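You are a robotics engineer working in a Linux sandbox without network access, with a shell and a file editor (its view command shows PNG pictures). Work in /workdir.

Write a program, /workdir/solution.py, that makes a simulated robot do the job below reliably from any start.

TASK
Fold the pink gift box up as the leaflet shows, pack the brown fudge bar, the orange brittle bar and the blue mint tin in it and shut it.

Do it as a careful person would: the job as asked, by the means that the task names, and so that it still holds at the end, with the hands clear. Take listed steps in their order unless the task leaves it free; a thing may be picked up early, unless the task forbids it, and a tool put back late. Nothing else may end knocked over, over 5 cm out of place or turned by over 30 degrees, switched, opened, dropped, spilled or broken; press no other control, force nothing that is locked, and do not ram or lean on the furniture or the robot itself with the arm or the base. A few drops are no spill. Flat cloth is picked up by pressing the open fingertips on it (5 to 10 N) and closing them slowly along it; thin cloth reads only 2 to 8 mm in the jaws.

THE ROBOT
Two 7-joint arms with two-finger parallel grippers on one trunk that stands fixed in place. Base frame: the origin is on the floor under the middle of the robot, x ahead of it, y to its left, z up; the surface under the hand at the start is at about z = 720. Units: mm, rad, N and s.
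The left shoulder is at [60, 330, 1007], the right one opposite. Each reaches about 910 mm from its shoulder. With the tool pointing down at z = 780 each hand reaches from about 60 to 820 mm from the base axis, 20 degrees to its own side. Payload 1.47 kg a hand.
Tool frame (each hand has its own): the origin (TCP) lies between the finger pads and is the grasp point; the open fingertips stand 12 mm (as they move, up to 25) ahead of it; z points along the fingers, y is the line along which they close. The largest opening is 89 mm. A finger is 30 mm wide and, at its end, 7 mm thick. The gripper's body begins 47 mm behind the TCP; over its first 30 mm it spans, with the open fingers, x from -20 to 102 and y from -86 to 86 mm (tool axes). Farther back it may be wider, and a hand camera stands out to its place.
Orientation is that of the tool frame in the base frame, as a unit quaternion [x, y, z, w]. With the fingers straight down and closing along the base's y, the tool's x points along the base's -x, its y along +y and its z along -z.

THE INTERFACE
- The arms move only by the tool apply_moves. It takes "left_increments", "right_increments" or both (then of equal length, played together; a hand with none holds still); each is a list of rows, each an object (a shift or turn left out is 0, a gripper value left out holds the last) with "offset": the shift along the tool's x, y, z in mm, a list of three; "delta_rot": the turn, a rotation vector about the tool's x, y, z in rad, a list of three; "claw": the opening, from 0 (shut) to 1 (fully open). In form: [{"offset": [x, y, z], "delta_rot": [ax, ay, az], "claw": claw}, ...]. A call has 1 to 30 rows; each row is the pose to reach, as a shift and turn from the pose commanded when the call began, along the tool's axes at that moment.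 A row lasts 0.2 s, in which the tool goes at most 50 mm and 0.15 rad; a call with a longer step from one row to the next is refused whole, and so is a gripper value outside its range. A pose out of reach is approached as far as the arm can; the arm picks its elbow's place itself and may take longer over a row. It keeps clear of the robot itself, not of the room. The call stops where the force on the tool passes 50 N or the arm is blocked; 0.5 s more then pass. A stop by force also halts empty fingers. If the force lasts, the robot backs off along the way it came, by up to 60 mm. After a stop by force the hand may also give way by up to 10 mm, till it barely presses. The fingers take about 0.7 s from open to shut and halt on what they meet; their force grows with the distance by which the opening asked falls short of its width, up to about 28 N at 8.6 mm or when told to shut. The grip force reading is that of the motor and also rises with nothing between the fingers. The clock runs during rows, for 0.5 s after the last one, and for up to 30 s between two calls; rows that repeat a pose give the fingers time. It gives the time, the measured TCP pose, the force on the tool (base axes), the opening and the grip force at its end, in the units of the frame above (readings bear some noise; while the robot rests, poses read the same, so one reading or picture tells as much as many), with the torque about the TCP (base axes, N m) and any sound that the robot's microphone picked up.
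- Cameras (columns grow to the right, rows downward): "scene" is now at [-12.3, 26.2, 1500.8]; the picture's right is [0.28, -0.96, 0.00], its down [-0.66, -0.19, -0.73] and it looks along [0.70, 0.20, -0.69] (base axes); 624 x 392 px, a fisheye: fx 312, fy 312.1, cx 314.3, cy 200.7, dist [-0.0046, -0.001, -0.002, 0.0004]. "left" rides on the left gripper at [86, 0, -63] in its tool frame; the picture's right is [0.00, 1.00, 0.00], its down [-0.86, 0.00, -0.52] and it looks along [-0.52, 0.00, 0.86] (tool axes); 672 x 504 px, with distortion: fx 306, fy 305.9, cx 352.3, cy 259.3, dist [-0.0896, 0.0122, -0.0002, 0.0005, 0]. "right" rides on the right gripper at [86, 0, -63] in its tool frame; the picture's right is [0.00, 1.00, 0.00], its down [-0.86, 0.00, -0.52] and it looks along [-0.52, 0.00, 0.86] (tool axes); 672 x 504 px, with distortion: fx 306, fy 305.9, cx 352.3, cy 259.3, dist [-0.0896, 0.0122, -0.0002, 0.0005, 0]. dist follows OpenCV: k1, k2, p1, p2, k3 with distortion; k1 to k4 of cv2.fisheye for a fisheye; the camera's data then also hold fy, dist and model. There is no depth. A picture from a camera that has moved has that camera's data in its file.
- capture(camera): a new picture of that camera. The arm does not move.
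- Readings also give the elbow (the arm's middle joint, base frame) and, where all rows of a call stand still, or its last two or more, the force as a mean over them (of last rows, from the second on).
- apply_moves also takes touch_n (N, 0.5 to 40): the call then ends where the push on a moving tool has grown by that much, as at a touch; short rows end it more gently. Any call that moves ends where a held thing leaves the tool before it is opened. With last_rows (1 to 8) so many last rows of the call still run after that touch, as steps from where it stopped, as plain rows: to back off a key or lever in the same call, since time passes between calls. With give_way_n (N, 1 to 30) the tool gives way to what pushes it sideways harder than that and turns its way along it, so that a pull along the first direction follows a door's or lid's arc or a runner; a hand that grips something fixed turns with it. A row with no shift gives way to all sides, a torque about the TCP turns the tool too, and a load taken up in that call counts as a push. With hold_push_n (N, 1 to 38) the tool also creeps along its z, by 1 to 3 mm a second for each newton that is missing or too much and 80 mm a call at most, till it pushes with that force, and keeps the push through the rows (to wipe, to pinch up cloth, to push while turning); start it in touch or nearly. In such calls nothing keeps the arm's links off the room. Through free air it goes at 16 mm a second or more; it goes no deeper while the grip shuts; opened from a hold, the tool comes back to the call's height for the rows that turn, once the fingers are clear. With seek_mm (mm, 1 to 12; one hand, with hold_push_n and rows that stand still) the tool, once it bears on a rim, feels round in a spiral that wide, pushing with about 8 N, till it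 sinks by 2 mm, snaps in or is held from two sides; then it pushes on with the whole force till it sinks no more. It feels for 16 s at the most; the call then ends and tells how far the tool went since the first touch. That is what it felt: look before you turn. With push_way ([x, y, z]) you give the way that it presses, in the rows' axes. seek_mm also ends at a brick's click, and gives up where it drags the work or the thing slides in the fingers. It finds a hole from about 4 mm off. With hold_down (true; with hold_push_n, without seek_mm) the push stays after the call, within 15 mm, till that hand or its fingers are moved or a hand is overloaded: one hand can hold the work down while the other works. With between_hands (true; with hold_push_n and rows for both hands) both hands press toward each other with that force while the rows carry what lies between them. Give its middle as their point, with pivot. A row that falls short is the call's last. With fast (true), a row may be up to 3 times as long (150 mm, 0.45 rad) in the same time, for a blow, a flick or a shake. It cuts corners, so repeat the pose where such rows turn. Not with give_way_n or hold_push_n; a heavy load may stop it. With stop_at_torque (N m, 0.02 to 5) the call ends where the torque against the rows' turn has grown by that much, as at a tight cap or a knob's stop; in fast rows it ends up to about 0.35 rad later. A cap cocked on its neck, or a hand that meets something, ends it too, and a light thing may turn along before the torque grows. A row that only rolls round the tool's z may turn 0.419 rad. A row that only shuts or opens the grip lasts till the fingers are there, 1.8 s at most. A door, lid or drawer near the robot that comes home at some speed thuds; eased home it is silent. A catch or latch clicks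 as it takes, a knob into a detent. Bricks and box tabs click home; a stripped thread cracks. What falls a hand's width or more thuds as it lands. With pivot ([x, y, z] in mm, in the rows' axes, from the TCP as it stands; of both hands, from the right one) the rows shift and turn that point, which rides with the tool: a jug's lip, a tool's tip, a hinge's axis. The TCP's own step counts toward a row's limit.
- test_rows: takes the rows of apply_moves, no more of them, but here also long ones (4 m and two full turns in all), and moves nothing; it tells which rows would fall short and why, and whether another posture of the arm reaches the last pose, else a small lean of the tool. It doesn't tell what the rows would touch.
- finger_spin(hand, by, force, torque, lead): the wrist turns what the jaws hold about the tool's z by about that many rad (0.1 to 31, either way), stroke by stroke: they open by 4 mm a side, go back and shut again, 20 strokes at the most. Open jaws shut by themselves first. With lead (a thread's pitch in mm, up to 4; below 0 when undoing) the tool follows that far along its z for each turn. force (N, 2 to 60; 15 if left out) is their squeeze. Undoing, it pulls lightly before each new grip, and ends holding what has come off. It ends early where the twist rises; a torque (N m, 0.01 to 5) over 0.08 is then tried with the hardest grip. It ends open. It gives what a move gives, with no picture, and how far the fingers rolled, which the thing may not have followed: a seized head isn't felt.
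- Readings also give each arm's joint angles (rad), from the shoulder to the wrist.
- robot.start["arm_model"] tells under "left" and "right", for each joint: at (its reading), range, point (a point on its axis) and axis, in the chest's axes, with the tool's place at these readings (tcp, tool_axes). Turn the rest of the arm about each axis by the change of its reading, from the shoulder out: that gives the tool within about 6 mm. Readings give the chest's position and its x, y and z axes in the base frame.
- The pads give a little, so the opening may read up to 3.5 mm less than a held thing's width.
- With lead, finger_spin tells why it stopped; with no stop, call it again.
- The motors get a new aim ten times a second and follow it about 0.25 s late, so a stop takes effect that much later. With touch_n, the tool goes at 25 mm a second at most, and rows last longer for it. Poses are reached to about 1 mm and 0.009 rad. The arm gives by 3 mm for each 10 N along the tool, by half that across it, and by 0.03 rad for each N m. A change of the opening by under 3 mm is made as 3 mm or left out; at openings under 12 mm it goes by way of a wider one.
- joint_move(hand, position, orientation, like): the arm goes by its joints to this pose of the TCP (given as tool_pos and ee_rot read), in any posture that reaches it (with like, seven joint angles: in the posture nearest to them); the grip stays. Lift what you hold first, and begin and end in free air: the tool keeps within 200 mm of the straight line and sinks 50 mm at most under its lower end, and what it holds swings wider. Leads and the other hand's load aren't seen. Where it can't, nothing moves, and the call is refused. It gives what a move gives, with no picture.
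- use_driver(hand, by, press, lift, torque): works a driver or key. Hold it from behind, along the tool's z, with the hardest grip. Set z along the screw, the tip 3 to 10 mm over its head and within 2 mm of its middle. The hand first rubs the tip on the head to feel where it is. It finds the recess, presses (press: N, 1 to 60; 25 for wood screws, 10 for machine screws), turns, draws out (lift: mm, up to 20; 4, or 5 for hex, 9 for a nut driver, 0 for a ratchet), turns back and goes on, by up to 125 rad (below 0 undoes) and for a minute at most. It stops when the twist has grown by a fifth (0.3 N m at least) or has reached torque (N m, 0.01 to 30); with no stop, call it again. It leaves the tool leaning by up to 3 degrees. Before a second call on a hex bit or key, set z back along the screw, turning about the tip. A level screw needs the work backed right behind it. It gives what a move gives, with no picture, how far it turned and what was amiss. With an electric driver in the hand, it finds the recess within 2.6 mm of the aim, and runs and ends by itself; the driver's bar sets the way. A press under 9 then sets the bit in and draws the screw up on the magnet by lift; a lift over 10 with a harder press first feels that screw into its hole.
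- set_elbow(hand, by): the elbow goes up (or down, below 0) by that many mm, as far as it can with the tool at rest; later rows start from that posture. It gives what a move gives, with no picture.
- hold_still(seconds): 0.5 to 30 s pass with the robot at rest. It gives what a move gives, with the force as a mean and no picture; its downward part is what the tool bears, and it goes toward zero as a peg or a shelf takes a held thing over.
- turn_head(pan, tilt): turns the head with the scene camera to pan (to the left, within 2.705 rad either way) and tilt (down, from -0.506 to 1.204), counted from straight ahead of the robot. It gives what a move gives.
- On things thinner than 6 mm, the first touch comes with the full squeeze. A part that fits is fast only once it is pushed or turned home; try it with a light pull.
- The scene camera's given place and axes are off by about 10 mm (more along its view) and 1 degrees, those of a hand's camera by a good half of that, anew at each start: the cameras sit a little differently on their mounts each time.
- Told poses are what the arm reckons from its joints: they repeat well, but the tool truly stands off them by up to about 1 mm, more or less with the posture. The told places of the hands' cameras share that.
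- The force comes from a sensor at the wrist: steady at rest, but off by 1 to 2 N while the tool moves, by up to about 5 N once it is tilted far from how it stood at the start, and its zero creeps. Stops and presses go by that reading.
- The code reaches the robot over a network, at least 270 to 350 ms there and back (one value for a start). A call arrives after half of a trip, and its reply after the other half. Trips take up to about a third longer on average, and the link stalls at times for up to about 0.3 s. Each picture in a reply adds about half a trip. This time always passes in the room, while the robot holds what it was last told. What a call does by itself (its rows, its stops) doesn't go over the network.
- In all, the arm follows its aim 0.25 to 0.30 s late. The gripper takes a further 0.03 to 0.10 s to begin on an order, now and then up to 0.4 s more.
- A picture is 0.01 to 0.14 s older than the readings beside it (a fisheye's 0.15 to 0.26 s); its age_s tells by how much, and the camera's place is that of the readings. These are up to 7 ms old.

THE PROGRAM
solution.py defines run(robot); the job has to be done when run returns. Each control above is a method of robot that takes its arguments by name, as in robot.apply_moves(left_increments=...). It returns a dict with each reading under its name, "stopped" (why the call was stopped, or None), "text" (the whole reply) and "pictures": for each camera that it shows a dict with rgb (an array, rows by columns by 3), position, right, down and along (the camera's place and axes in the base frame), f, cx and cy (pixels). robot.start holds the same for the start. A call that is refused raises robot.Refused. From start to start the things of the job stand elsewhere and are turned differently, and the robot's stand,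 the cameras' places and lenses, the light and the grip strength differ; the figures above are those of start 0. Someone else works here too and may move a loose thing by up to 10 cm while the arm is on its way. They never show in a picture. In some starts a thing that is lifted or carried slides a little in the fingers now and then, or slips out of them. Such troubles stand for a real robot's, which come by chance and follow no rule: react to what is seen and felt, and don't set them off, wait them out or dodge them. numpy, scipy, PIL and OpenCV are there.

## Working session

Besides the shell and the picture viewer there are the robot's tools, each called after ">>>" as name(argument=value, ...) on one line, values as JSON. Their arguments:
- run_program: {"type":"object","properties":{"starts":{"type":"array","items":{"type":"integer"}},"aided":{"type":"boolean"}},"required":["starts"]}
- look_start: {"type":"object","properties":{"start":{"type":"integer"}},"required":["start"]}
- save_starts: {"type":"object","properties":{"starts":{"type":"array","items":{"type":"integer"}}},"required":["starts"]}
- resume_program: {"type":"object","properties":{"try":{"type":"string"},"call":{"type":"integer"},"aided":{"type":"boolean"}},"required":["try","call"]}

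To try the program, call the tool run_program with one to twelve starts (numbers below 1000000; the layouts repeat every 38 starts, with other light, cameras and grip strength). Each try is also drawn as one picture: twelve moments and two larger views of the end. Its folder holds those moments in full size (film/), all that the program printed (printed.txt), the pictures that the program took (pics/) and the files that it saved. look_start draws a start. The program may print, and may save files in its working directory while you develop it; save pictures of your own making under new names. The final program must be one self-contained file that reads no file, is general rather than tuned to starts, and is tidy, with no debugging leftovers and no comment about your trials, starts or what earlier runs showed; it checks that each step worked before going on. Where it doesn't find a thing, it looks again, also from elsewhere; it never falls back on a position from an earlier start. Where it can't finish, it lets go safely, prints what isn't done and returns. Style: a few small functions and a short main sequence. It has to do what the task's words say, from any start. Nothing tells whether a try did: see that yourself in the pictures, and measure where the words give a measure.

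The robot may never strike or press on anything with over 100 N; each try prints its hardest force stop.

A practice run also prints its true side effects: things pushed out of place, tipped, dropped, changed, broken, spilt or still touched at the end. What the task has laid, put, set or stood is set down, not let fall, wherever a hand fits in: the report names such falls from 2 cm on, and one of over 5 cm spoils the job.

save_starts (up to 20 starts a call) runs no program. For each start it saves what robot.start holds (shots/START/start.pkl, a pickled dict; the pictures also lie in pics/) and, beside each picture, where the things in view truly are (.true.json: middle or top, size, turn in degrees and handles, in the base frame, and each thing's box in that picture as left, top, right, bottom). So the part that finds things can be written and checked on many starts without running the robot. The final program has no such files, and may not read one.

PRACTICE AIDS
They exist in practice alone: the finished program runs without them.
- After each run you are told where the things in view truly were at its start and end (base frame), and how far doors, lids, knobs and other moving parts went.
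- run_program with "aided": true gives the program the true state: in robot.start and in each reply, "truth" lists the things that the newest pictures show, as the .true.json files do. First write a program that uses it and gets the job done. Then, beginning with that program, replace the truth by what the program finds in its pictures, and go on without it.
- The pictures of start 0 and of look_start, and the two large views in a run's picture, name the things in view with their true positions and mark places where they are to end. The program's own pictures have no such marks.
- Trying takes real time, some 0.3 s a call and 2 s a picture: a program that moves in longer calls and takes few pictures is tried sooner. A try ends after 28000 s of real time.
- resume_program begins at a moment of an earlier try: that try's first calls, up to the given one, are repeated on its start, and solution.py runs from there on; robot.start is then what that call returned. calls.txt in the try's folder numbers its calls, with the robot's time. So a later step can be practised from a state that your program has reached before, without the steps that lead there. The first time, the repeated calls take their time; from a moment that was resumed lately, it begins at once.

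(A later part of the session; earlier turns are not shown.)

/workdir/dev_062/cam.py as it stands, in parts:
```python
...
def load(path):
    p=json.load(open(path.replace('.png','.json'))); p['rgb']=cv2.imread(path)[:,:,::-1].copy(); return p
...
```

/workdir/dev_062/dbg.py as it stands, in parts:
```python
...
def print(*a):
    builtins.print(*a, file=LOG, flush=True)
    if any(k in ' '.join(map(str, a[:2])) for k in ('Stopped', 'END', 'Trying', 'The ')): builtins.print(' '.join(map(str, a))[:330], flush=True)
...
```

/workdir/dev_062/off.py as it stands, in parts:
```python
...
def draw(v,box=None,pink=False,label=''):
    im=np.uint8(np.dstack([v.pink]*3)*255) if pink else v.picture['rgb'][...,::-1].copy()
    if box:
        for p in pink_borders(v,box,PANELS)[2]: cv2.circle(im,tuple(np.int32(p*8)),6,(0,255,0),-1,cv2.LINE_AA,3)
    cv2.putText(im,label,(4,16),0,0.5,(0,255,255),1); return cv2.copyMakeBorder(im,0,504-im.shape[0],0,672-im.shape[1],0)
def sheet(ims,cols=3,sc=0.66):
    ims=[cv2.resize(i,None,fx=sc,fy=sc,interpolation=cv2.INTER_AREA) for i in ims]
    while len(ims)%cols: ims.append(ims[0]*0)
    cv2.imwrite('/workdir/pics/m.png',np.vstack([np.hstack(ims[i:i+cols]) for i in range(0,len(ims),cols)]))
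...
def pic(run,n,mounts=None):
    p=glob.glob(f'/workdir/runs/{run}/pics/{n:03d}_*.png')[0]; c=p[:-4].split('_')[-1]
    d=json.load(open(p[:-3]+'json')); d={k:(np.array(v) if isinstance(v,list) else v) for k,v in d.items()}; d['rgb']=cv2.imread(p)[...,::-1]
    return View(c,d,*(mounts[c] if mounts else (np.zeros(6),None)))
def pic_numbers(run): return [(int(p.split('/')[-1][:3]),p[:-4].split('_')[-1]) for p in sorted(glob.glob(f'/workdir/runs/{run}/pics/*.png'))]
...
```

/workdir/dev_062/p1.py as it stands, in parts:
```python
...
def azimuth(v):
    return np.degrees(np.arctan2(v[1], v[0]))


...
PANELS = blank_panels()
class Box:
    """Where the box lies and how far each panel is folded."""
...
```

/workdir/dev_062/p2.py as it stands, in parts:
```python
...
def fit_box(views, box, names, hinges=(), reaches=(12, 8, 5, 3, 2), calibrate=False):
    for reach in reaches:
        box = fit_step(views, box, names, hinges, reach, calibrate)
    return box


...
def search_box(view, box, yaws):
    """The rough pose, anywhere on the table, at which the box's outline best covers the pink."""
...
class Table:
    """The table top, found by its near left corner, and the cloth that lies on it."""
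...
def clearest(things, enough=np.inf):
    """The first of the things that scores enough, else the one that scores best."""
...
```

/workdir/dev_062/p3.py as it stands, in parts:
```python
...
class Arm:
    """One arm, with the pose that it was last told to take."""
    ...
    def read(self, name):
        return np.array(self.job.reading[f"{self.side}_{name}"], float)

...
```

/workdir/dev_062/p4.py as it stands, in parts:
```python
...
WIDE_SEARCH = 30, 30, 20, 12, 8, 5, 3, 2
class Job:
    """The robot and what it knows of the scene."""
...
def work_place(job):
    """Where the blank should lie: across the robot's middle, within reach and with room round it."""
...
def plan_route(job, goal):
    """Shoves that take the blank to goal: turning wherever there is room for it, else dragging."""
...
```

```bash
cd /workdir; sed -n '385,449p' runs/062_start100/calls.txt | tr '\n' ';' | cut -c1-2500; echo; grep -n -i "blocked" runs/0[45]*/trace.txt | cut -c1-230 | head -20
```

```text
385 895.2 s capture;386 895.7 s capture;387 896.2 s capture;388 903.4 s joint_move;389 907.9 s joint_move;390 908.2 s capture;391 908.8 s capture;392 911.8 s apply_moves;393 913.6 s apply_moves;394 915.3 s apply_moves;395 916.9 s apply_moves;396 919.0 s apply_moves;397 920.6 s apply_moves;398 925.1 s joint_move;399 931.3 s joint_move;400 931.6 s capture;401 932.1 s capture;402 932.5 s capture;403 939.6 s joint_move;404 944.2 s joint_move;405 944.5 s capture;406 945.0 s capture;407 948.1 s apply_moves;408 950.0 s apply_moves;409 951.4 s apply_moves;410 953.0 s apply_moves;411 955.1 s apply_moves;412 957.3 s apply_moves;413 961.9 s joint_move;414 968.1 s joint_move;415 968.4 s capture;416 968.9 s capture;417 969.3 s capture;418 976.5 s joint_move;419 981.0 s joint_move;420 981.3 s capture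;421 981.8 s capture;422 984.7 s apply_moves;423 986.5 s apply_moves;424 987.9 s apply_moves;425 989.6 s apply_moves;426 991.7 s apply_moves;427 993.3 s apply_moves;428 997.9 s joint_move;429 1004.1 s joint_move;430 1004.4 s capture;431 1004.9 s capture;432 1005.3 s capture;433 1012.3 s joint_move;434 1017.6 s joint_move;435 1017.9 s capture;436 1018.4 s capture;437 1021.4 s apply_moves;438 1023.3 s apply_moves;439 1024.7 s apply_moves;440 1026.3 s apply_moves;441 1028.5 s apply_moves;442 1030.2 s apply_moves;443 1034.8 s joint_move;444 1040.9 s joint_move;445 1041.2 s capture;446 1041.7 s capture;447 1042.2 s capture;448 1045.0 s joint_move;449 1047.1 s joint_move;

runs/042_start21/trace.txt:225: 705   crease/holding/push l [-38.  136.1   2.6] F[ 0.  -0.4  1.3] w0.0/22 stopped in row 4 (left hand): the arm was blocked; the commanded pose is now the measured one  q[ 0.6  1.   0.1  1.2  0.4  0
runs/045_start2/trace.txt:239: 734   holding/relieve/push r [-37.4 134.9   0.6] F[ 0.9 -0.5  1.5] w0.0/18 stopped in row 4 (right hand): the arm was blocked; the commanded pose is now the measured one  q[ 0.7  0.9  0.1  1.4  0.6  
runs/045_start2/trace.txt:249: 770   holding/relieve/push r [-37.5 134.9   0.5] F[ 0.3 -0.4  1.6] w0.0/19 stopped in row 4 (right hand): the arm was blocked; the commanded pose is now the measured one  q[ 0.7  0.9  0.1  1.4  0.6  
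runs/045_start2/trace.txt:259: 808   holding/relieve/push r [-37.8 134.7   0.6] F[ 0.6 -0.9  2.6] w0.0/19 stopped in row 4 (right hand): the arm was blocked; the commanded pose is now the measured one  q[ 0.6  0.9  0.1  1.4  0.5  
runs/045_start2/trace.txt:269: 844   holding/relieve/push r [-37.2 135.5   0.5] F[ 1.1 -1.1  2.6] w0.0/19 stopped in row 4 (right hand): the arm was blocked; the commanded pose is now the measured one  q[ 0.6  0.9  0.1  1.4  0.5  
runs/045_start25/trace.txt:197: 622   holding/relieve/push r [-37.3 134.8   2.9] F[ 1.  -0.6  1.6] w0.0/21 stopped in row 4 (right hand): the arm was blocked; the commanded pose is now the measured one  q[ 0.6  0.9  0.1  1.5  0.6 
runs/045_start25/trace.txt:207: 658   holding/relieve/push r [-37.2 134.8   2.8] F[ 0.3 -0.6  2.2] w0.0/21 stopped in row 4 (right hand): the arm was blocked; the commanded pose is now the measured one  q[ 0.6  0.9  0.1  1.5  0.6 
runs/045_start25/trace.txt:217: 694   holding/relieve/push r [-38.  135.1   2.9] F[ 0.8 -1.1  2. ] w0.0/21 stopped in row 4 (right hand): the arm was blocked; the commanded pose is now the measured one  q[ 0.6  0.9  0.1  1.5  0.6 
```

View /workdir/runs/062_start105/film.png

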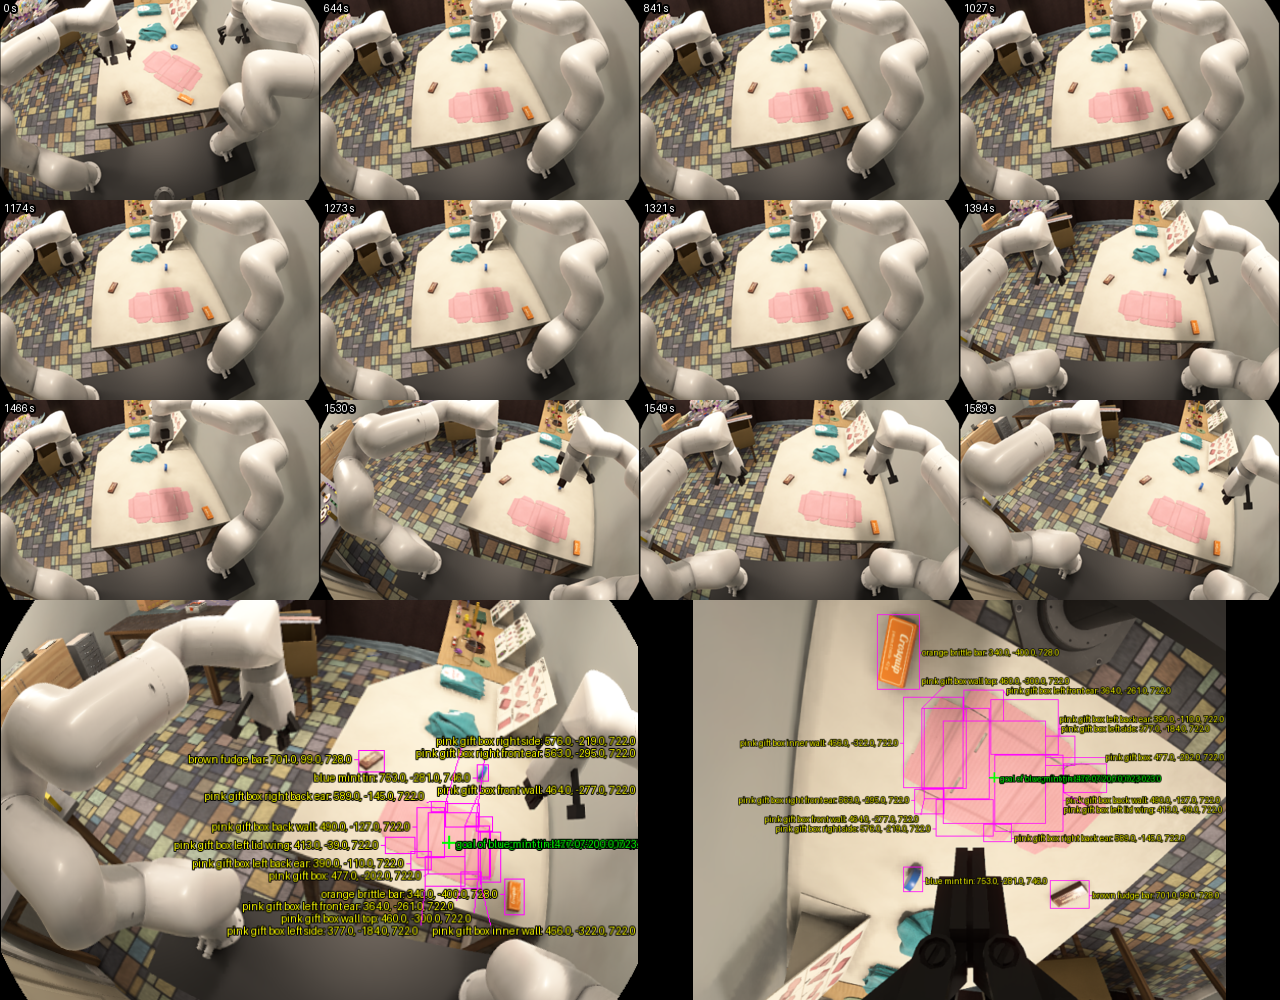

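```bash
cd /workdir && cat > dev/t19.py <<'E'
exec(open('/workdir/dev/off.py').read())
run='062_start105'; N=pic_numbers(run); print(N[:40])
S=[n for n,c in N if c=='scene'][5:11]
views=[pic(run,n) for n,c in N[5:14]]
table=clearest(Table(v) for v in views if v.camera=='scene')
box=fit_box(views,search_box(views[0],Box(0,0,0),range(0,360,4)),PANELS,reaches=WIDE_SEARCH,calibrate=True)
st=pickle.load(open('/workdir/shots/29/start.pkl','rb'))
job=Job.__new__(Job); job.reading=st; job.arms=[Arm(job,s) for s in ('left','right')]; job.table=table; job.box=box
goal=work_place(job); print(box.origin,box.yaw,goal.origin,goal.yaw)
for s in plan_route(job,goal): print(s.arm.side,s.force,s.poses[0].position,s.poses[-1].position,azimuth(s.poses[0].axes[:,0]),s.boxes[-1].origin,s.boxes[-1].yaw, min(np.linalg.norm(p.position[:2]-[766,-290]) for p in s.poses))
sheet([draw(pic(run,n),label=str(n))[:392,:624] for n in S],3,0.9)
E
python3 dev/t19.py; sed -n '55,85p' runs/062_start105/calls.txt | tr '\n' ';'
```

```text
[(0, 'left'), (0, 'right'), (0, 'scene'), (2, 'scene'), (4, 'scene'), (9, 'scene'), (10, 'left'), (11, 'right'), (17, 'scene'), (18, 'left'), (19, 'right'), (24, 'scene'), (25, 'left'), (26, 'right'), (31, 'scene'), (32, 'left'), (33, 'right'), (37, 'left'), (41, 'left'), (55, 'scene'), (56, 'left'), (57, 'right'), (61, 'right'), (65, 'right'), (78, 'scene'), (79, 'left'), (80, 'right'), (94, 'scene'), (95, 'left'), (96, 'right'), (99, 'scene'), (100, 'left'), (101, 'right'), (106, 'scene'), (107, 'left'), (108, 'right'), (113, 'scene'), (114, 'left'), (115, 'right'), (120, 'scene')]
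[ 552.  -246.8  720. ] 309.52335774822734 [520. -30. 720.] 10
right 4 [ 763.5 -256.4  744.4] [636.3 -71.3 744.4] -25.476642251772667 [ 511.  -227.3  720. ] 359.52335774822734 33.648458430791415
right 4 [ 400.  -351.4  744.4] [ 461.9 -364.7  744.4] 4.76167887411369 [ 530.8 -225.7  720. ] 370.0 313.1698358897333
right 6 [ 525.2 -217.3  747.4] [513.5  -5.1 747.4] 93.1516908917695 [521.4 -55.9 720. ] 370.0 251.57151335204355
left 6 [514.2 -18.7 747.4] [512.5  13.6 747.4] -86.84830910823052 [520. -30. 720.] 370.0 370.08050222864443
55 114.3 s apply_moves;56 116.2 s joint_move;57 117.6 s apply_moves;58 122.6 s apply_moves;59 124.3 s apply_moves;60 125.8 s apply_moves;61 130.3 s joint_move;62 131.7 s turn_head;63 132.1 s capture;64 132.7 s capture;65 133.3 s capture;66 143.6 s joint_move;67 146.4 s apply_moves;68 147.8 s apply_moves;69 150.8 s apply_moves;70 152.2 s apply_moves;71 159.2 s apply_moves;72 160.2 s apply_moves;73 161.8 s apply_moves;74 165.2 s joint_move;75 166.6 s turn_head;76 166.9 s capture;77 167.6 s capture;78 168.2 s capture;79 175.7 s turn_head;80 176.2 s capture;81 176.7 s capture;82 177.4 s capture;83 186.2 s joint_move;84 190.1 s joint_move;85 191.6 s turn_head;
```

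View /workdir/pics/m.png

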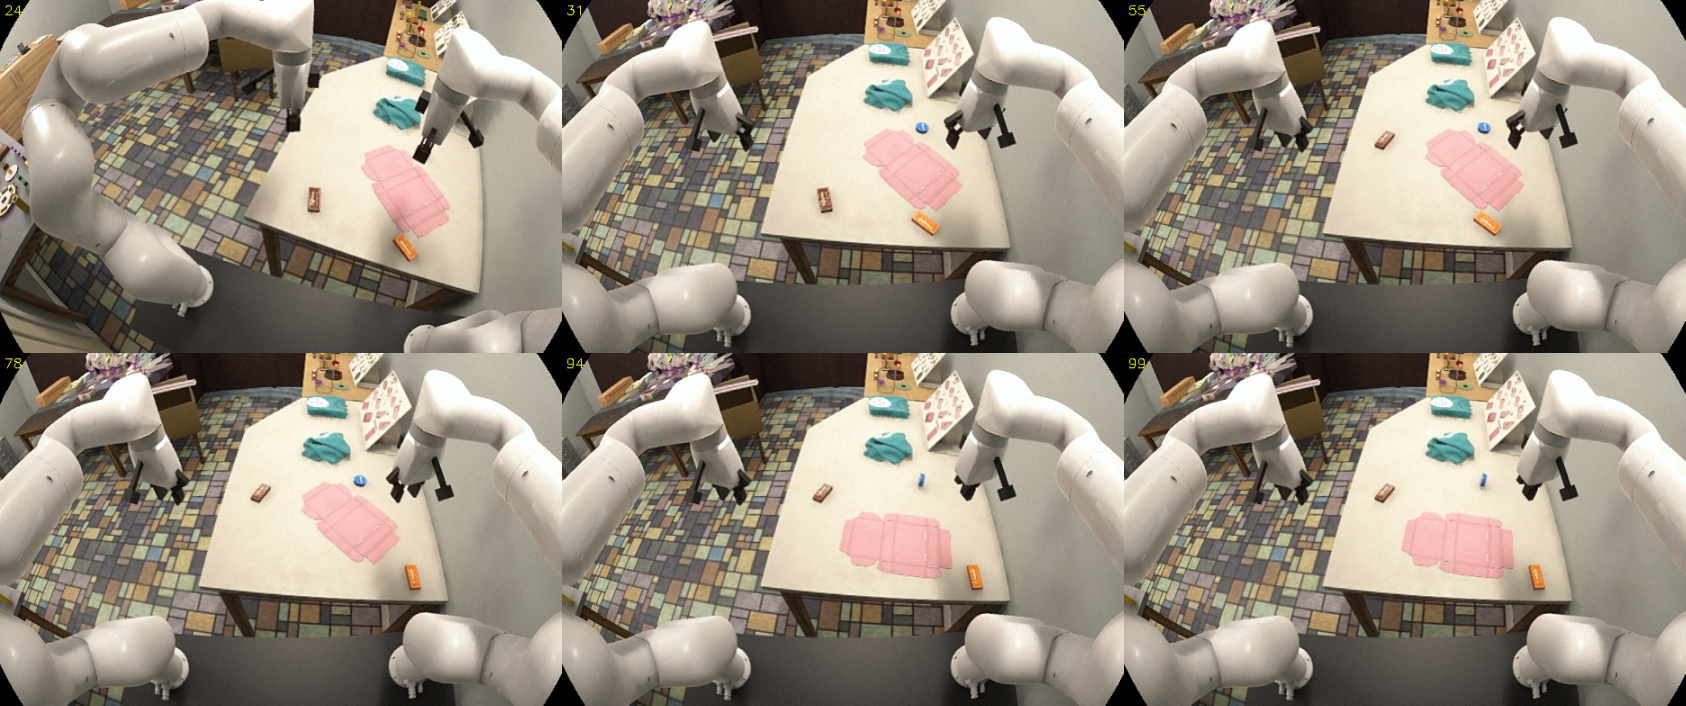

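```bash
cd /workdir && for r in 048_start62 053_start71 053_start43 053_start70 053_start72; do echo == $r; grep -E "holding/(press|relieve)|press/push|relieve/push" runs/$r/trace.txt | grep -E "\[ ?-3[0-9]\.[0-9 ] +1[23]" | cut -c1-190; done; echo; grep -n -B3 -A14 -m1 -E "relieve/push . \[ ?-3[0-9]\.[0-9 ] +1[23]" runs/053_start71/trace.txt | cut -c1-150; sed -n 1,200p dev/dbg.py | grep -n "trace" 
```

```text
== 048_start62
 815   holding/press/touch r [-34.8 133.2   2.8] F[-0.   0.2  0.3] w0.0/22 touch  q[ 0.7  1.   0.1  1.2  0.5  0.7 -1.3] z[ 0.3 -0.9  0.7]
 817   holding/press/push r [-37.1 135.2   2. ] F[ 7.4 -5.9 20.3] w0.0/22   q[ 0.7  1.1  0.1  1.2  0.5  0.7 -1.3] z[ 0.3 -0.9  0.7]
 818   holding/relieve/push r [-38.  135.8   1.9] F[ 3.2 -3.8 32.1] w0.0/22   q[ 0.7  1.   0.1  1.2  0.5  0.7 -1.3] z[ 0.3 -0.9  0.7]
 820   holding/relieve/push r [-38.  135.7   1.9] F[ 0.5 -1.4 32.7] w0.0/22   q[ 0.7  1.   0.1  1.2  0.5  0.6 -1.3] z[ 0.3 -0.9  0.7]
== 053_start71
1396   holding/press/touch l [-35.  132.5   3. ] F[-0.   0.4  0. ] w0.0/15 touch  q[ 0.8  1.1  0.1  1.1  0.5  0.7 -1.2] z[ 0.6 -0.2  0.3]
1397   holding/press/push l [-37.  134.4   2.6] F[ 7.  -5.8 19.7] w0.0/15   q[ 0.8  1.1  0.   1.1  0.5  0.7 -1.2] z[ 0.6 -0.2  0.3]
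1399   holding/relieve/push l [-37.9 135.5   2.4] F[ 3.2 -3.2 31.8] w0.0/15   q[ 0.8  1.1  0.1  1.2  0.5  0.7 -1.2] z[ 0.6 -0.2  0.3]
1400   holding/relieve/push l [-37.9 135.4   2.4] F[ 0.6 -2.4 33. ] w0.0/16   q[ 0.8  1.1  0.1  1.2  0.5  0.6 -1.2] z[ 0.6 -0.2  0.3]
== 053_start43
 760   holding/press/touch l [-34.9 132.9   3.1] F[0.  0.  0.5] w0.0/17 touch  q[ 0.7  0.9  0.1  1.4  0.5  0.7 -1.4] z[0.3 0.2 0.3]
 762   holding/press/push l [-37.3 134.5   2.8] F[ 7.7 -5.6 22.1] w0.0/17   q[ 0.7  0.9  0.1  1.3  0.5  0.7 -1.4] z[0.3 0.2 0.3]
 764   holding/relieve/push l [-37.7 134.8   2.6] F[ 1.9 -2.  31.3] w0.0/17   q[ 0.6  0.9  0.1  1.4  0.5  0.6 -1.4] z[0.3 0.2 0.3]
 766   holding/relieve/push l [-37.7 134.9   2.6] F[ 0.6 -2.2 32.6] w0.0/17   q[ 0.6  0.9  0.1  1.4  0.5  0.6 -1.4] z[0.3 0.2 0.3]
== 053_start70
 632   holding/press/touch l [-35.2 133.6   2.8] F[ 0.2 -0.1  0.4] w0.0/14 touch  q[ 0.7  0.9  0.   1.4  0.5  0.6 -1.3] z[ 0.2 -0.4 -0.6]
 634   holding/press/push l [-36.7 135.2   2.2] F[ 7.3 -6.4 21.7] w0.0/14   q[ 0.7  0.9  0.   1.4  0.5  0.6 -1.3] z[ 0.2 -0.4 -0.6]
 636   holding/relieve/push l [-37.4 135.9   2. ] F[ 2.9 -4.2 32.7] w0.0/14   q[ 0.7  0.9  0.1  1.4  0.5  0.6 -1.3] z[ 0.2 -0.4 -0.6]
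 637   holding/relieve/push l [-37.4 135.8   2.1] F[ 0.  -1.9 32.3] w0.0/14   q[ 0.6  0.9  0.1  1.4  0.6  0.5 -1.3] z[ 0.2 -0.4 -0.6]
== 053_start72
 643   holding/press/touch r [-35.2 133.2   2.4] F[-0.4  0.3  0.6] w0.0/22 touch  q[ 0.7  0.9  0.1  1.4  0.5  0.6 -1.3] z[-0.7 -0.6  0.1]
 644   holding/press/push r [-37.9 135.    1.7] F[ 6.9 -5.4 21.4] w0.0/22   q[ 0.7  1.   0.1  1.3  0.5  0.6 -1.3] z[-0.7 -0.6  0.1]
 646   holding/relieve/push r [-38.1 135.3   1.6] F[ 3.  -2.9 32.6] w0.0/22   q[ 0.6  0.9  0.1  1.4  0.5  0.6 -1.3] z[-0.7 -0.6  0.1]
 648   holding/relieve/push r [-38.1 135.2   1.6] F[ 0.6 -1.9 33.7] w0.0/22   q[ 0.6  0.9  0.1  1.4  0.5  0.6 -1.3] z[-0.7 -0.6  0.1]

341-1393   press/descend/glide l [-35.6 132.6   9.6] F[-0.2 -0.1  0.4] w0.0/17   q[ 0.8  1.1  0.   1.1  0.5  0.7 -1.2] z[ 0.4 -0.3 -0.1]
342-1396   holding/press/touch l [-35.  132.5   3. ] F[-0.   0.4  0. ] w0.0/15 touch  q[ 0.8  1.1  0.1  1.1  0.5  0.7 -1.2] z[ 0.6 -0.2  0.3]
343-1397   holding/press/push l [-37.  134.4   2.6] F[ 7.  -5.8 19.7] w0.0/15   q[ 0.8  1.1  0.   1.1  0.5  0.7 -1.2] z[ 0.6 -0.2  0.3]
344:1399   holding/relieve/push l [-37.9 135.5   2.4] F[ 3.2 -3.2 31.8] w0.0/15   q[ 0.8  1.1  0.1  1.2  0.5  0.7 -1.2] z[ 0.6 -0.2  0.3]
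345-1400   holding/relieve/push l [-37.9 135.4   2.4] F[ 0.6 -2.4 33. ] w0.0/16   q[ 0.8  1.1  0.1  1.2  0.5  0.6 -1.2] z[ 0.6 -0.2  0.3]
346-1403   feel_table/descend/glide r [118.3 157.7   6. ] F[0.2 0.  0.2] w0.0/16   q[ 0.3  0.  -0.   2.8  0.   0.3 -2.7] z[0.  0.3 0. ]
347-1405   feel_edge/feel_table/touch r [118.1 158.    0.1] F[-0.   0.1 -0.3] w0.0/16 touch  q[ 0.3  0.  -0.   2.8  0.   0.3 -2.7] z[-0.2  0.3  0.2]
348-1408   feel_edge/push_in/push r [105.  157.9  -0.3] F[14.6 -2.1 10. ] w0.0/16   q[ 0.3  0.1 -0.   2.7  0.   0.3 -2.8] z[-0.2  0.3  0.2]
349-1411   pry/push_in/push r [ 91.9 159.2  24.8] F[8.  1.3 4.7] w0.0/16   q[ 0.3  0.  -0.   2.7  0.   0.4 -2.8] z[-0.2  0.3  0.2]
350-1413   pry/glide/glide r [114.6 157.    1.6] F[ 0.5  0.1 -0.2] w0.0/16   q[ 0.3  0.   0.   2.8 -0.   0.3 -2.7] z[-0.2  0.3  0.2]
351-1416   run/fold_lid_edges/crease r [ 89.5 158.3  18.1] F[ 2.7 -0.1 -1.3] w0.0/15   q[ 0.2  0.  -0.   2.7  0.   0.4 -2.8] z[-0.7  0.3  0. ]
352-1419   run/fold_lid_edges/crease r [ 51.3 158.1  12.7] F[ 2.  -0.1  2.9] w0.0/16   q[ 0.2  0.2 -0.   2.6  0.   0.4 -2.8] z[-0.7  0.3  0. ]
353-1420   run/fold_lid_edges/crease r [ 50.6 157.8  11.5] F[0.4 0.6 2.9] w0.0/15   q[ 0.2  0.2 -0.   2.6  0.   0.4 -2.8] z[-0.7  0.3  0. ]
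354-1431   crease/glide/glide r [105.  157.9  60.2] F[-0.4  0.1  0.3] w0.0/16   q[ 0.2 -0.2  0.   2.8  0.   0.5 -2.8] z[-0.7  0.3  0. ]
355-1432   fold_lid_edges/crease/holding l [-38.7 135.5   2.4] F[ 7.  -5.7 23.5] w0.0/15   q[ 0.8  1.1  0.1  1.1  0.4  0.7 -1.2] z[ 0.6 -0.2  0.3]
356-1434   see_box/stand_back/rise l [-36.6 134.   50. ] F[ 0.2  0.2 -0.3] w0.0/17   q[ 0.8  1.   0.1  1.1  0.4  0.8 -1.2] z[ 0.6 -0.2  0.3]
357-1436   see_box/stand_back/rise r [103.9 157.7  89.8] F[-0.1  0.5  0.2] w0.0/16   q[ 0.3 -0.2  0.   2.7  0.   0.7 -2.8] z[-0.3  0.2  0.3]
358-1437   stand_back/hover/rise l [-37.6 134.6  88.1] F[-0.2  0.2  0.6] w0.0/17   q[ 0.8  0.9  0.   1.1  0.4  0.8 -1.1] z[ 0.4 -0.4  0. ]
4:import pickle, traceback, time
9:    st = [f.name for f in traceback.extract_stack() if f.name not in ('<lambda>', 'where', 'log', '__enter__', '__exit__', 'achieve', 'drive', 'move') and not f.name.startswith('d_')]
45:TRACE = open('trace.txt', 'w')
95:    except Exception: builtins.print(traceback.format_exc()[-700:])
```

```bash
cd /workdir && cat > dev/t19.py <<'E'
exec(open('/workdir/dev/off.py').read())
for run in ('062_start109','062_start103'):
    N=pic_numbers(run); print(' '.join('%d%s'%(n,c[0]) for n,c in N if (n<260 if '109' in run else n>400)))
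E
python3 dev/t19.py
```

```text
0l 0r 0s 2s 4s 9s 10l 11r 16s 17l 18r 23s 24l 25r 30s 31l 32r 36r 40r 51s 52l 53r 57r 61r 74s 75l 76r 80r 84r 96s 97l 98r 101s 102l 103r 108s 109l 110r 115s 116l 117r 121r 124r 137s 138l 139r 141s 142l 143r 148s 149l 150r 154s 155l 156r 168s 169l 170r 172s 173l 174r 178s 179l 180r 184s 185l 186r 189r 192r 205s 206l 207r 209s 210l 211r 215s 216l 217r 228s 229l 230r 232s 233l 234r 238s 239l 240r 244s 245l 246r 258s 259l
401r 425s 426r 427l 433s 434r 435l 438s 439l 440r 443r 446r 452s 453r 454l 457s 458l 459r 462r 465r 471s 472r 473l 476s 477l 478r 481r 484r 489r 496s 497r 498l 501s 502l 503r 507s 508l 509r 512l 515l 520l 528s 529r 530l 538s 539r 540l 543s 544l 545r 548r 551r 556r 563s 564r 565l 568r 598s 599r 600l
```

```bash
cd /workdir && sed -n 1,100p dev/dbg.py | cut -c1-220
```

```text
# ================================================================ DEBUG
import pickle, traceback, time
np.set_printoptions(precision=1, suppress=True, linewidth=250)
TRUE, LOOKS, NPIC = {}, [], [0]
NAMES = dict(zip(SWEETS, ('brown fudge bar', 'orange brittle bar', 'blue mint tin')))
def where(n=3):
    st = [f.name for f in traceback.extract_stack() if f.name not in ('<lambda>', 'where', 'log', '__enter__', '__exit__', 'achieve', 'drive', 'move') and not f.name.startswith('d_')]
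    return '/'.join(st[-n:])
def note_truth(reply):
    for t in reply.get('truth') or []: TRUE[t['name'].replace('pink gift box ', '')] = t
def true_box():
    t = TRUE['pink gift box']; b = Box(*t['centre'][:2], t['yaw'])
    side = dict(near='right', far='left') if b.mirror > 0 else dict(near='left', far='right')
    for n in PANELS:
        k = dict(front='front wall', top='wall top', inner='inner wall', back='back wall', flap='lid flap').get(n, n)
        k = k.replace('near', side['near']).replace('far', side['far']).replace('wing', 'lid wing')
        if k in TRUE and 'now' in TRUE[k]: b.angles[n] = TRUE[k]['now']
    return b
def true_sweet(n):
    t = TRUE[NAMES[n]]; return Sweet(n, np.array(t['centre'], float) - 8 * UP, t['yaw'] * (n != 'mint tin'))
def brief(b, names=None): return ' '.join('%s=%.0f' % (''.join(w[0] for w in n.split()) if ' ' in n else n, a) for n, a in b.angles.items() if (abs(a) > .5 if names is None else n in names))
import builtins
LOG = open('log.txt', 'w')
def print(*a):
    builtins.print(*a, file=LOG, flush=True)
    if any(k in ' '.join(map(str, a[:2])) for k in ('Stopped', 'END', 'Trying', 'The ')): builtins.print(' '.join(map(str, a))[:330], flush=True)
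def log(job, *a): print('%4.0f' % job.reading['clock'], *a)
O = dict(globals()); O_call, O_look, O_init = Job.call, Job.look, Job.__init__
def d_init(job, robot):
    note_truth(robot.start); O_init(job, robot); JOB.append(job)
JOB = []
def d_call(job, name, **kw):
    r = O_call(job, name, **kw); note_truth(r)
    st = r['stopped']
    if st and 'as much as was asked' in st: st = 'touch'
    extra = [l for l in r['text'].split('\n') if 'short by' in l or 'sound' in l or 'click' in l or 'thud' in l]
    if name in ('apply_moves', 'joint_move'):
        arm = job.arms['left_increments' not in kw and kw.get('hand') != 'left']; p = arm.measured(); f = arm.force() @ job.box.axes
        line = '%4.0f   %s %s %s F%s w%.1f/%.0f %s %s' % (r['clock'], where(), arm.side[0], job.box.to_box(p.position + p.axes @ [-15, 0, tip_length(arm.read('width'))]), f, arm.read('width'), arm.read('finger_force'), s
        TRACE.write(line + ' q%s z%s\n' % (np.round(arm.read('joint angles'), 1), arm.zero)); TRACE.flush()
        if extra or st and st != 'touch': print(line)
    return r
TRACE = open('trace.txt', 'w')
def d_look(job, *cams):
    views = O_look(job, *cams)
    pics = {v.camera: {**v.picture, 'rgb': cv2.imencode('.jpg', v.picture['rgb'], [1, 97, cv2.IMWRITE_JPEG_SAMPLING_FACTOR, cv2.IMWRITE_JPEG_SAMPLING_FACTOR_444])[1]} for v in views}
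    with open('looks.pkl', 'ab') as f:
        pickle.dump(dict(tag=where(4), t=job.reading['clock'], pics=pics, mounts=dict(job.cameras), box=(*job.box.origin[:2], job.box.yaw, job.box.angles), table=getattr(job, 'table', None) and vars(job.table), truth=dic
                         reading={k: v for k, v in job.reading.items() if k not in ('pictures', 'truth')}), f)
    return views
Job.call, Job.look, Job.__init__ = d_call, d_look, d_init
def compare(job, tag, hinges=()):
    b = job.box
    if not TRUE: return log(job, tag, b.origin[:2], '%.1f' % b.yaw, brief(b, hinges))
    t = true_box(); log(job, tag, t.origin[:2], t.yaw, 'err', t.to_box(b.origin)[:2], '%.1f' % wrap(b.yaw - t.yaw), *(('seen', brief(b, hinges), '| true', brief(t)) if hinges else ()))
    if USE_TRUTH: job.box = t
def d_find_box(job, *a):
    views = O['find_box'](job, *a); compare(job, 'blank'); return views
def d_look_round(job):
    t0 = job.table; O['look_round'](job); log(job, 'table', *['%s %s %.2f' % (t.corner[:2], t.yaw, t.score) for t in (t0, job.table)]); compare(job, 'round'); print('     mounts', *[job.cameras[c][0] for c in MOUNT_DOUBT
def d_survey(job):
    try: O['survey'](job)
    except Failed as e:
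        if not USE_TRUTH: raise
        print('VISION: survey', e)
    compare(job, 'survey'); print('     mounts', *[job.cameras[c][0] for c in MOUNT_DOUBT])
def d_see_box(job, stand, folds=()):
    views = O['see_box'](job, stand, folds); compare(job, where(1), [n for f in folds for n in f]); return views
def d_find_sweets(job, names, *a):
    found = O['find_sweets'](job, names, *a)
    log(job, 'sweets', *['%s%.2f%s' % (s.name[0], s.score, (s.middle - (true_sweet(s.name).middle if TRUE else 0))[:2].round()) for s in found])
    return found
def d_look_inside(job):
    r = O['look_inside'](job); log(job, 'inside', *['%s%.2f%s%d' % (n[0], s.score, job.box.to_box(s.middle)[:2].round(), wrap(s.yaw - job.box.yaw - 90, 180)) + (' t%s' % true_box().to_box(true_sweet(n).middle).round() if
def d_set_down(arm, name, pose):
    if TRUE:
        arm.job.look(arm.side); p = arm.measured(); log(arm.job, 'inhand', name, (true_sweet(name).middle + 8 * UP - p.position) @ p.axes - [0, 0, tip_length(arm.read('width'))])
    O['set_down'](arm, name, pose)
def d_see_sweet(job, arm, sweet, *a):
    try: s = O['see_sweet'](job, arm, sweet, *a)
    except Failed as e:
        if not USE_TRUTH: raise
        print('VISION', e); s = sweet
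    if not TRUE: log(job, 'see', *s); return s
    t = true_sweet(s.name); log(job, 'see', s.name, '%.2f' % s.score, arm.side, t.middle, 'err', s.middle - t.middle, wrap(s.yaw - t.yaw, 180))
    return t if USE_TRUTH else s
def d_shove_blank(sh):
    job = sh.arm.job; b = sh.boxes[-1]; log(job, 'drag' if len(sh.poses) == 2 else 'spin', sh.arm.side, 'to', b.origin[:2], '%.0f' % b.yaw); O['shove_blank'](sh)
def d_rake(job, sweet):
    print('The rake', sweet); O['rake'](job, sweet)
def d_run(robot):
    try: O['run'](robot)
    except Exception: builtins.print(traceback.format_exc()[-700:])
    job = JOB[0]
    if TRUE:
        job.look(); t = true_box(); log(job, 'END', brief(t), *['%s%d' % (t.to_box(true_sweet(n).middle).round().astype(int), round(wrap(true_sweet(n).yaw - t.yaw - 90, 180))) for n in SWEETS])
for k in list(globals()):
    if k.startswith('d_') and k[2:] in O: globals()[k[2:]] = globals()[k]
```

```bash
cd /workdir && cat > dev/t19.py <<'E'
exec(open('/workdir/dev/off.py').read())
ims=[draw(pic('062_start109',n),label=str(n)) for n in (74,84,96,108,121,124,137,168)]
ims+=[draw(pic('062_start103',n),label=str(n)) for n in (438,443,446,452,462,465,481,484)]
sheet(ims,4,0.62)
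E
python3 dev/t19.py
```

```text
(no output)
```

View /workdir/pics/m.png

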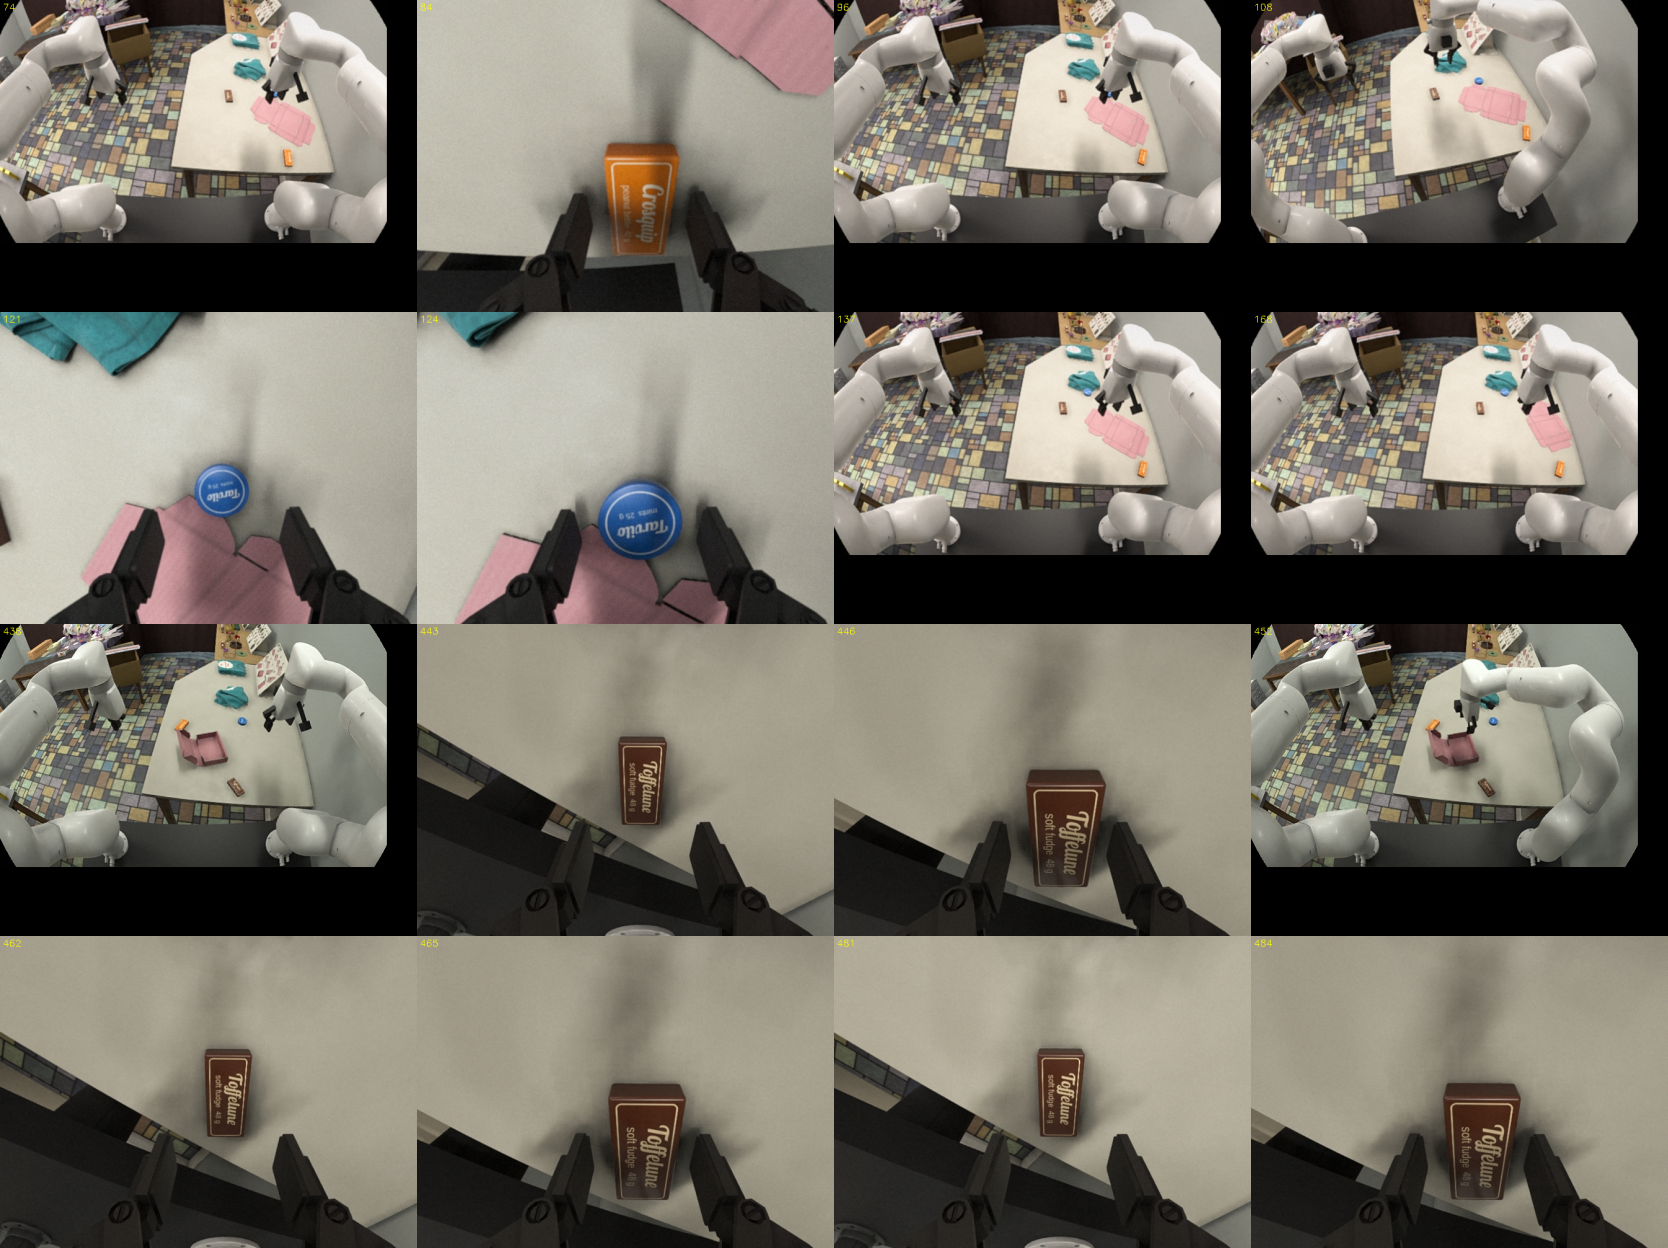

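```bash
cd /workdir && for d in runs/05[123]*; do echo -n "$(basename $d|cut -c10-): "; grep -E "pick_up/grip" $d/trace.txt | grep -oE "w[0-9.]+/[0-9-]+" | tr '\n' ' '; echo -n " | shut "; grep -oE "w0.0/[0-9]+" $d/trace.txt | sed -n 30p; done | cut -c1-130; cat runs/05[123]*/trace.txt | grep -E "bring/hover|set_down" | grep -oE "w3[0-9.]+/[0-9-]+" | cut -d/ -f2 | sort -n | uniq -c | tr '\n' ';'; sed -n '385,400p' runs/062_start103/calls.txt | tr '\n' ';'
```

```text
39: w37.7/4 w37.7/4 w38.1/5 w52.0/19  | shut w0.0/22
41: w37.6/4 w52.1/6 w37.6/3 w38.0/3 w51.5/6  | shut w0.0/18
42: w37.8/4 w38.1/4 w51.2/18 w37.8/4 w37.8/4 w51.2/19 w51.2/18  | shut w0.0/22
43: w38.1/4 w51.6/17  | shut 44: w37.6/4 w38.0/6 w51.7/15  | shut w0.0/21
45: w37.7/4 w37.7/4 w37.7/4 w37.7/4 w38.0/4 w51.5/18  | shut w0.0/22
46: w38.0/4  | shut w0.0/22
47: w37.5/4 w37.5/3 w38.0/4 w51.5/18  | shut w0.0/23
48: w37.7/4 w37.7/3 w37.7/2 w37.9/4 w51.6/16  | shut w0.0/20
57: w37.6/4 w38.0/4 w37.6/4 w38.0/3 w50.8/18  | shut w0.0/19
59:  | shut w0.0/23
73: w37.5/3 w38.0/3 w37.5/3 w38.0/3 w52.0/6  | shut w0.0/14
51: w37.6/3 w38.0/4 w51.7/18 w37.6/2 w38.0/3 w51.2/18 w51.2/18 w51.2/18  | shut w0.0/19
52: w36.1/0 w61.9/0 w37.5/3 w37.5/4 w38.1/4 w51.5/18 w51.5/18  | shut w0.0/22
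53: w37.6/3 w37.6/4 w37.6/4 w51.7/18 w51.2/18  | shut w0.0/20
54: w37.4/3 w35.9/0 w62.0/0 w37.4/3 w37.8/2 w51.5/5  | shut w0.0/16
55: w36.0/0 w62.0/0 w37.7/4 w37.7/4 w37.7/4 w37.9/4 w51.7/18  | shut w0.0/20
56:  | shut 58: w51.6/19 w37.6/3 w37.6/3 w38.0/4 w51.6/19  | shut w0.0/18
60: w37.6/4 w38.0/3 w38.0/3 w50.8/18 w37.6/4 w38.0/4 w51.2/18 w51.6/17  | shut w0.0/23
64: w37.6/4 w37.6/4 w37.6/4 w38.0/4 w51.6/18  | shut w0.0/22
65: w37.5/4 w38.1/4 w37.5/4 w37.5/4 w51.6/19  | shut w0.0/19
66: w51.7/18 w37.6/4 w38.1/4 w51.7/18  | shut w0.0/23
67: w37.4/3 w36.0/0 w61.9/0 w50.8/17  | shut w0.0/21
43: w37.5/4 w38.1/3 w51.6/18 w37.5/4 w38.1/3 w51.6/18  | shut w0.0/18
46: w38.0/5 w37.6/4 w38.0/3 w51.6/18  | shut w0.0/16
50: w37.6/4 w37.6/4 w37.6/4 w37.9/3 w51.6/18  | shut w0.0/17
56: w37.5/4 w37.5/3 w38.1/3 w52.1/19  | shut w0.0/14
59: w37.7/5 w38.0/4 w51.6/18  | shut w0.0/23
63: w37.7/4 w38.1/3 w37.7/4 w38.1/5 w51.4/18  | shut w0.0/23
67: w36.0/0 w61.9/0 w37.4/4 w38.1/4 w51.4/17 w37.4/3 w38.1/3 w51.4/17  | shut w0.0/20
69: w37.4/5 w37.4/3 w37.4/4 w51.4/17  | shut w0.0/22
70: w37.6/3 w37.6/3 w38.0/2 w51.6/5  | shut w0.0/17
71: w37.6/3 w38.0/5 w51.6/3 w37.6/3 w37.6/2 w37.6/4 w51.2/3 w37.6/3 w37.6/6 w51.2/3  | shut w0.0/12
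72: w37.7/4 w37.7/4 w38.1/3 w51.1/18  | shut w0.0/22
75: w38.1/4 w37.7/4 w38.1/4 w52.2/18  | shut w0.0/21
      2 0;     21 2;    169 3;    311 4;     33 5;      7 6;385 908.7 s capture;386 911.2 s apply_moves;387 913.2 s joint_move;388 914.3 s apply_moves;389 915.6 s joint_move;390 917.7 s apply_moves;391 918.1 s capture;392 918.7 s capture;393 919.3 s capture;394 923.2 s joint_move;395 924.5 s turn_head;396 924.9 s capture;397 925.5 s capture;398 926.1 s capture;399 932.6 s joint_move;400 934.5 s apply_moves;
```

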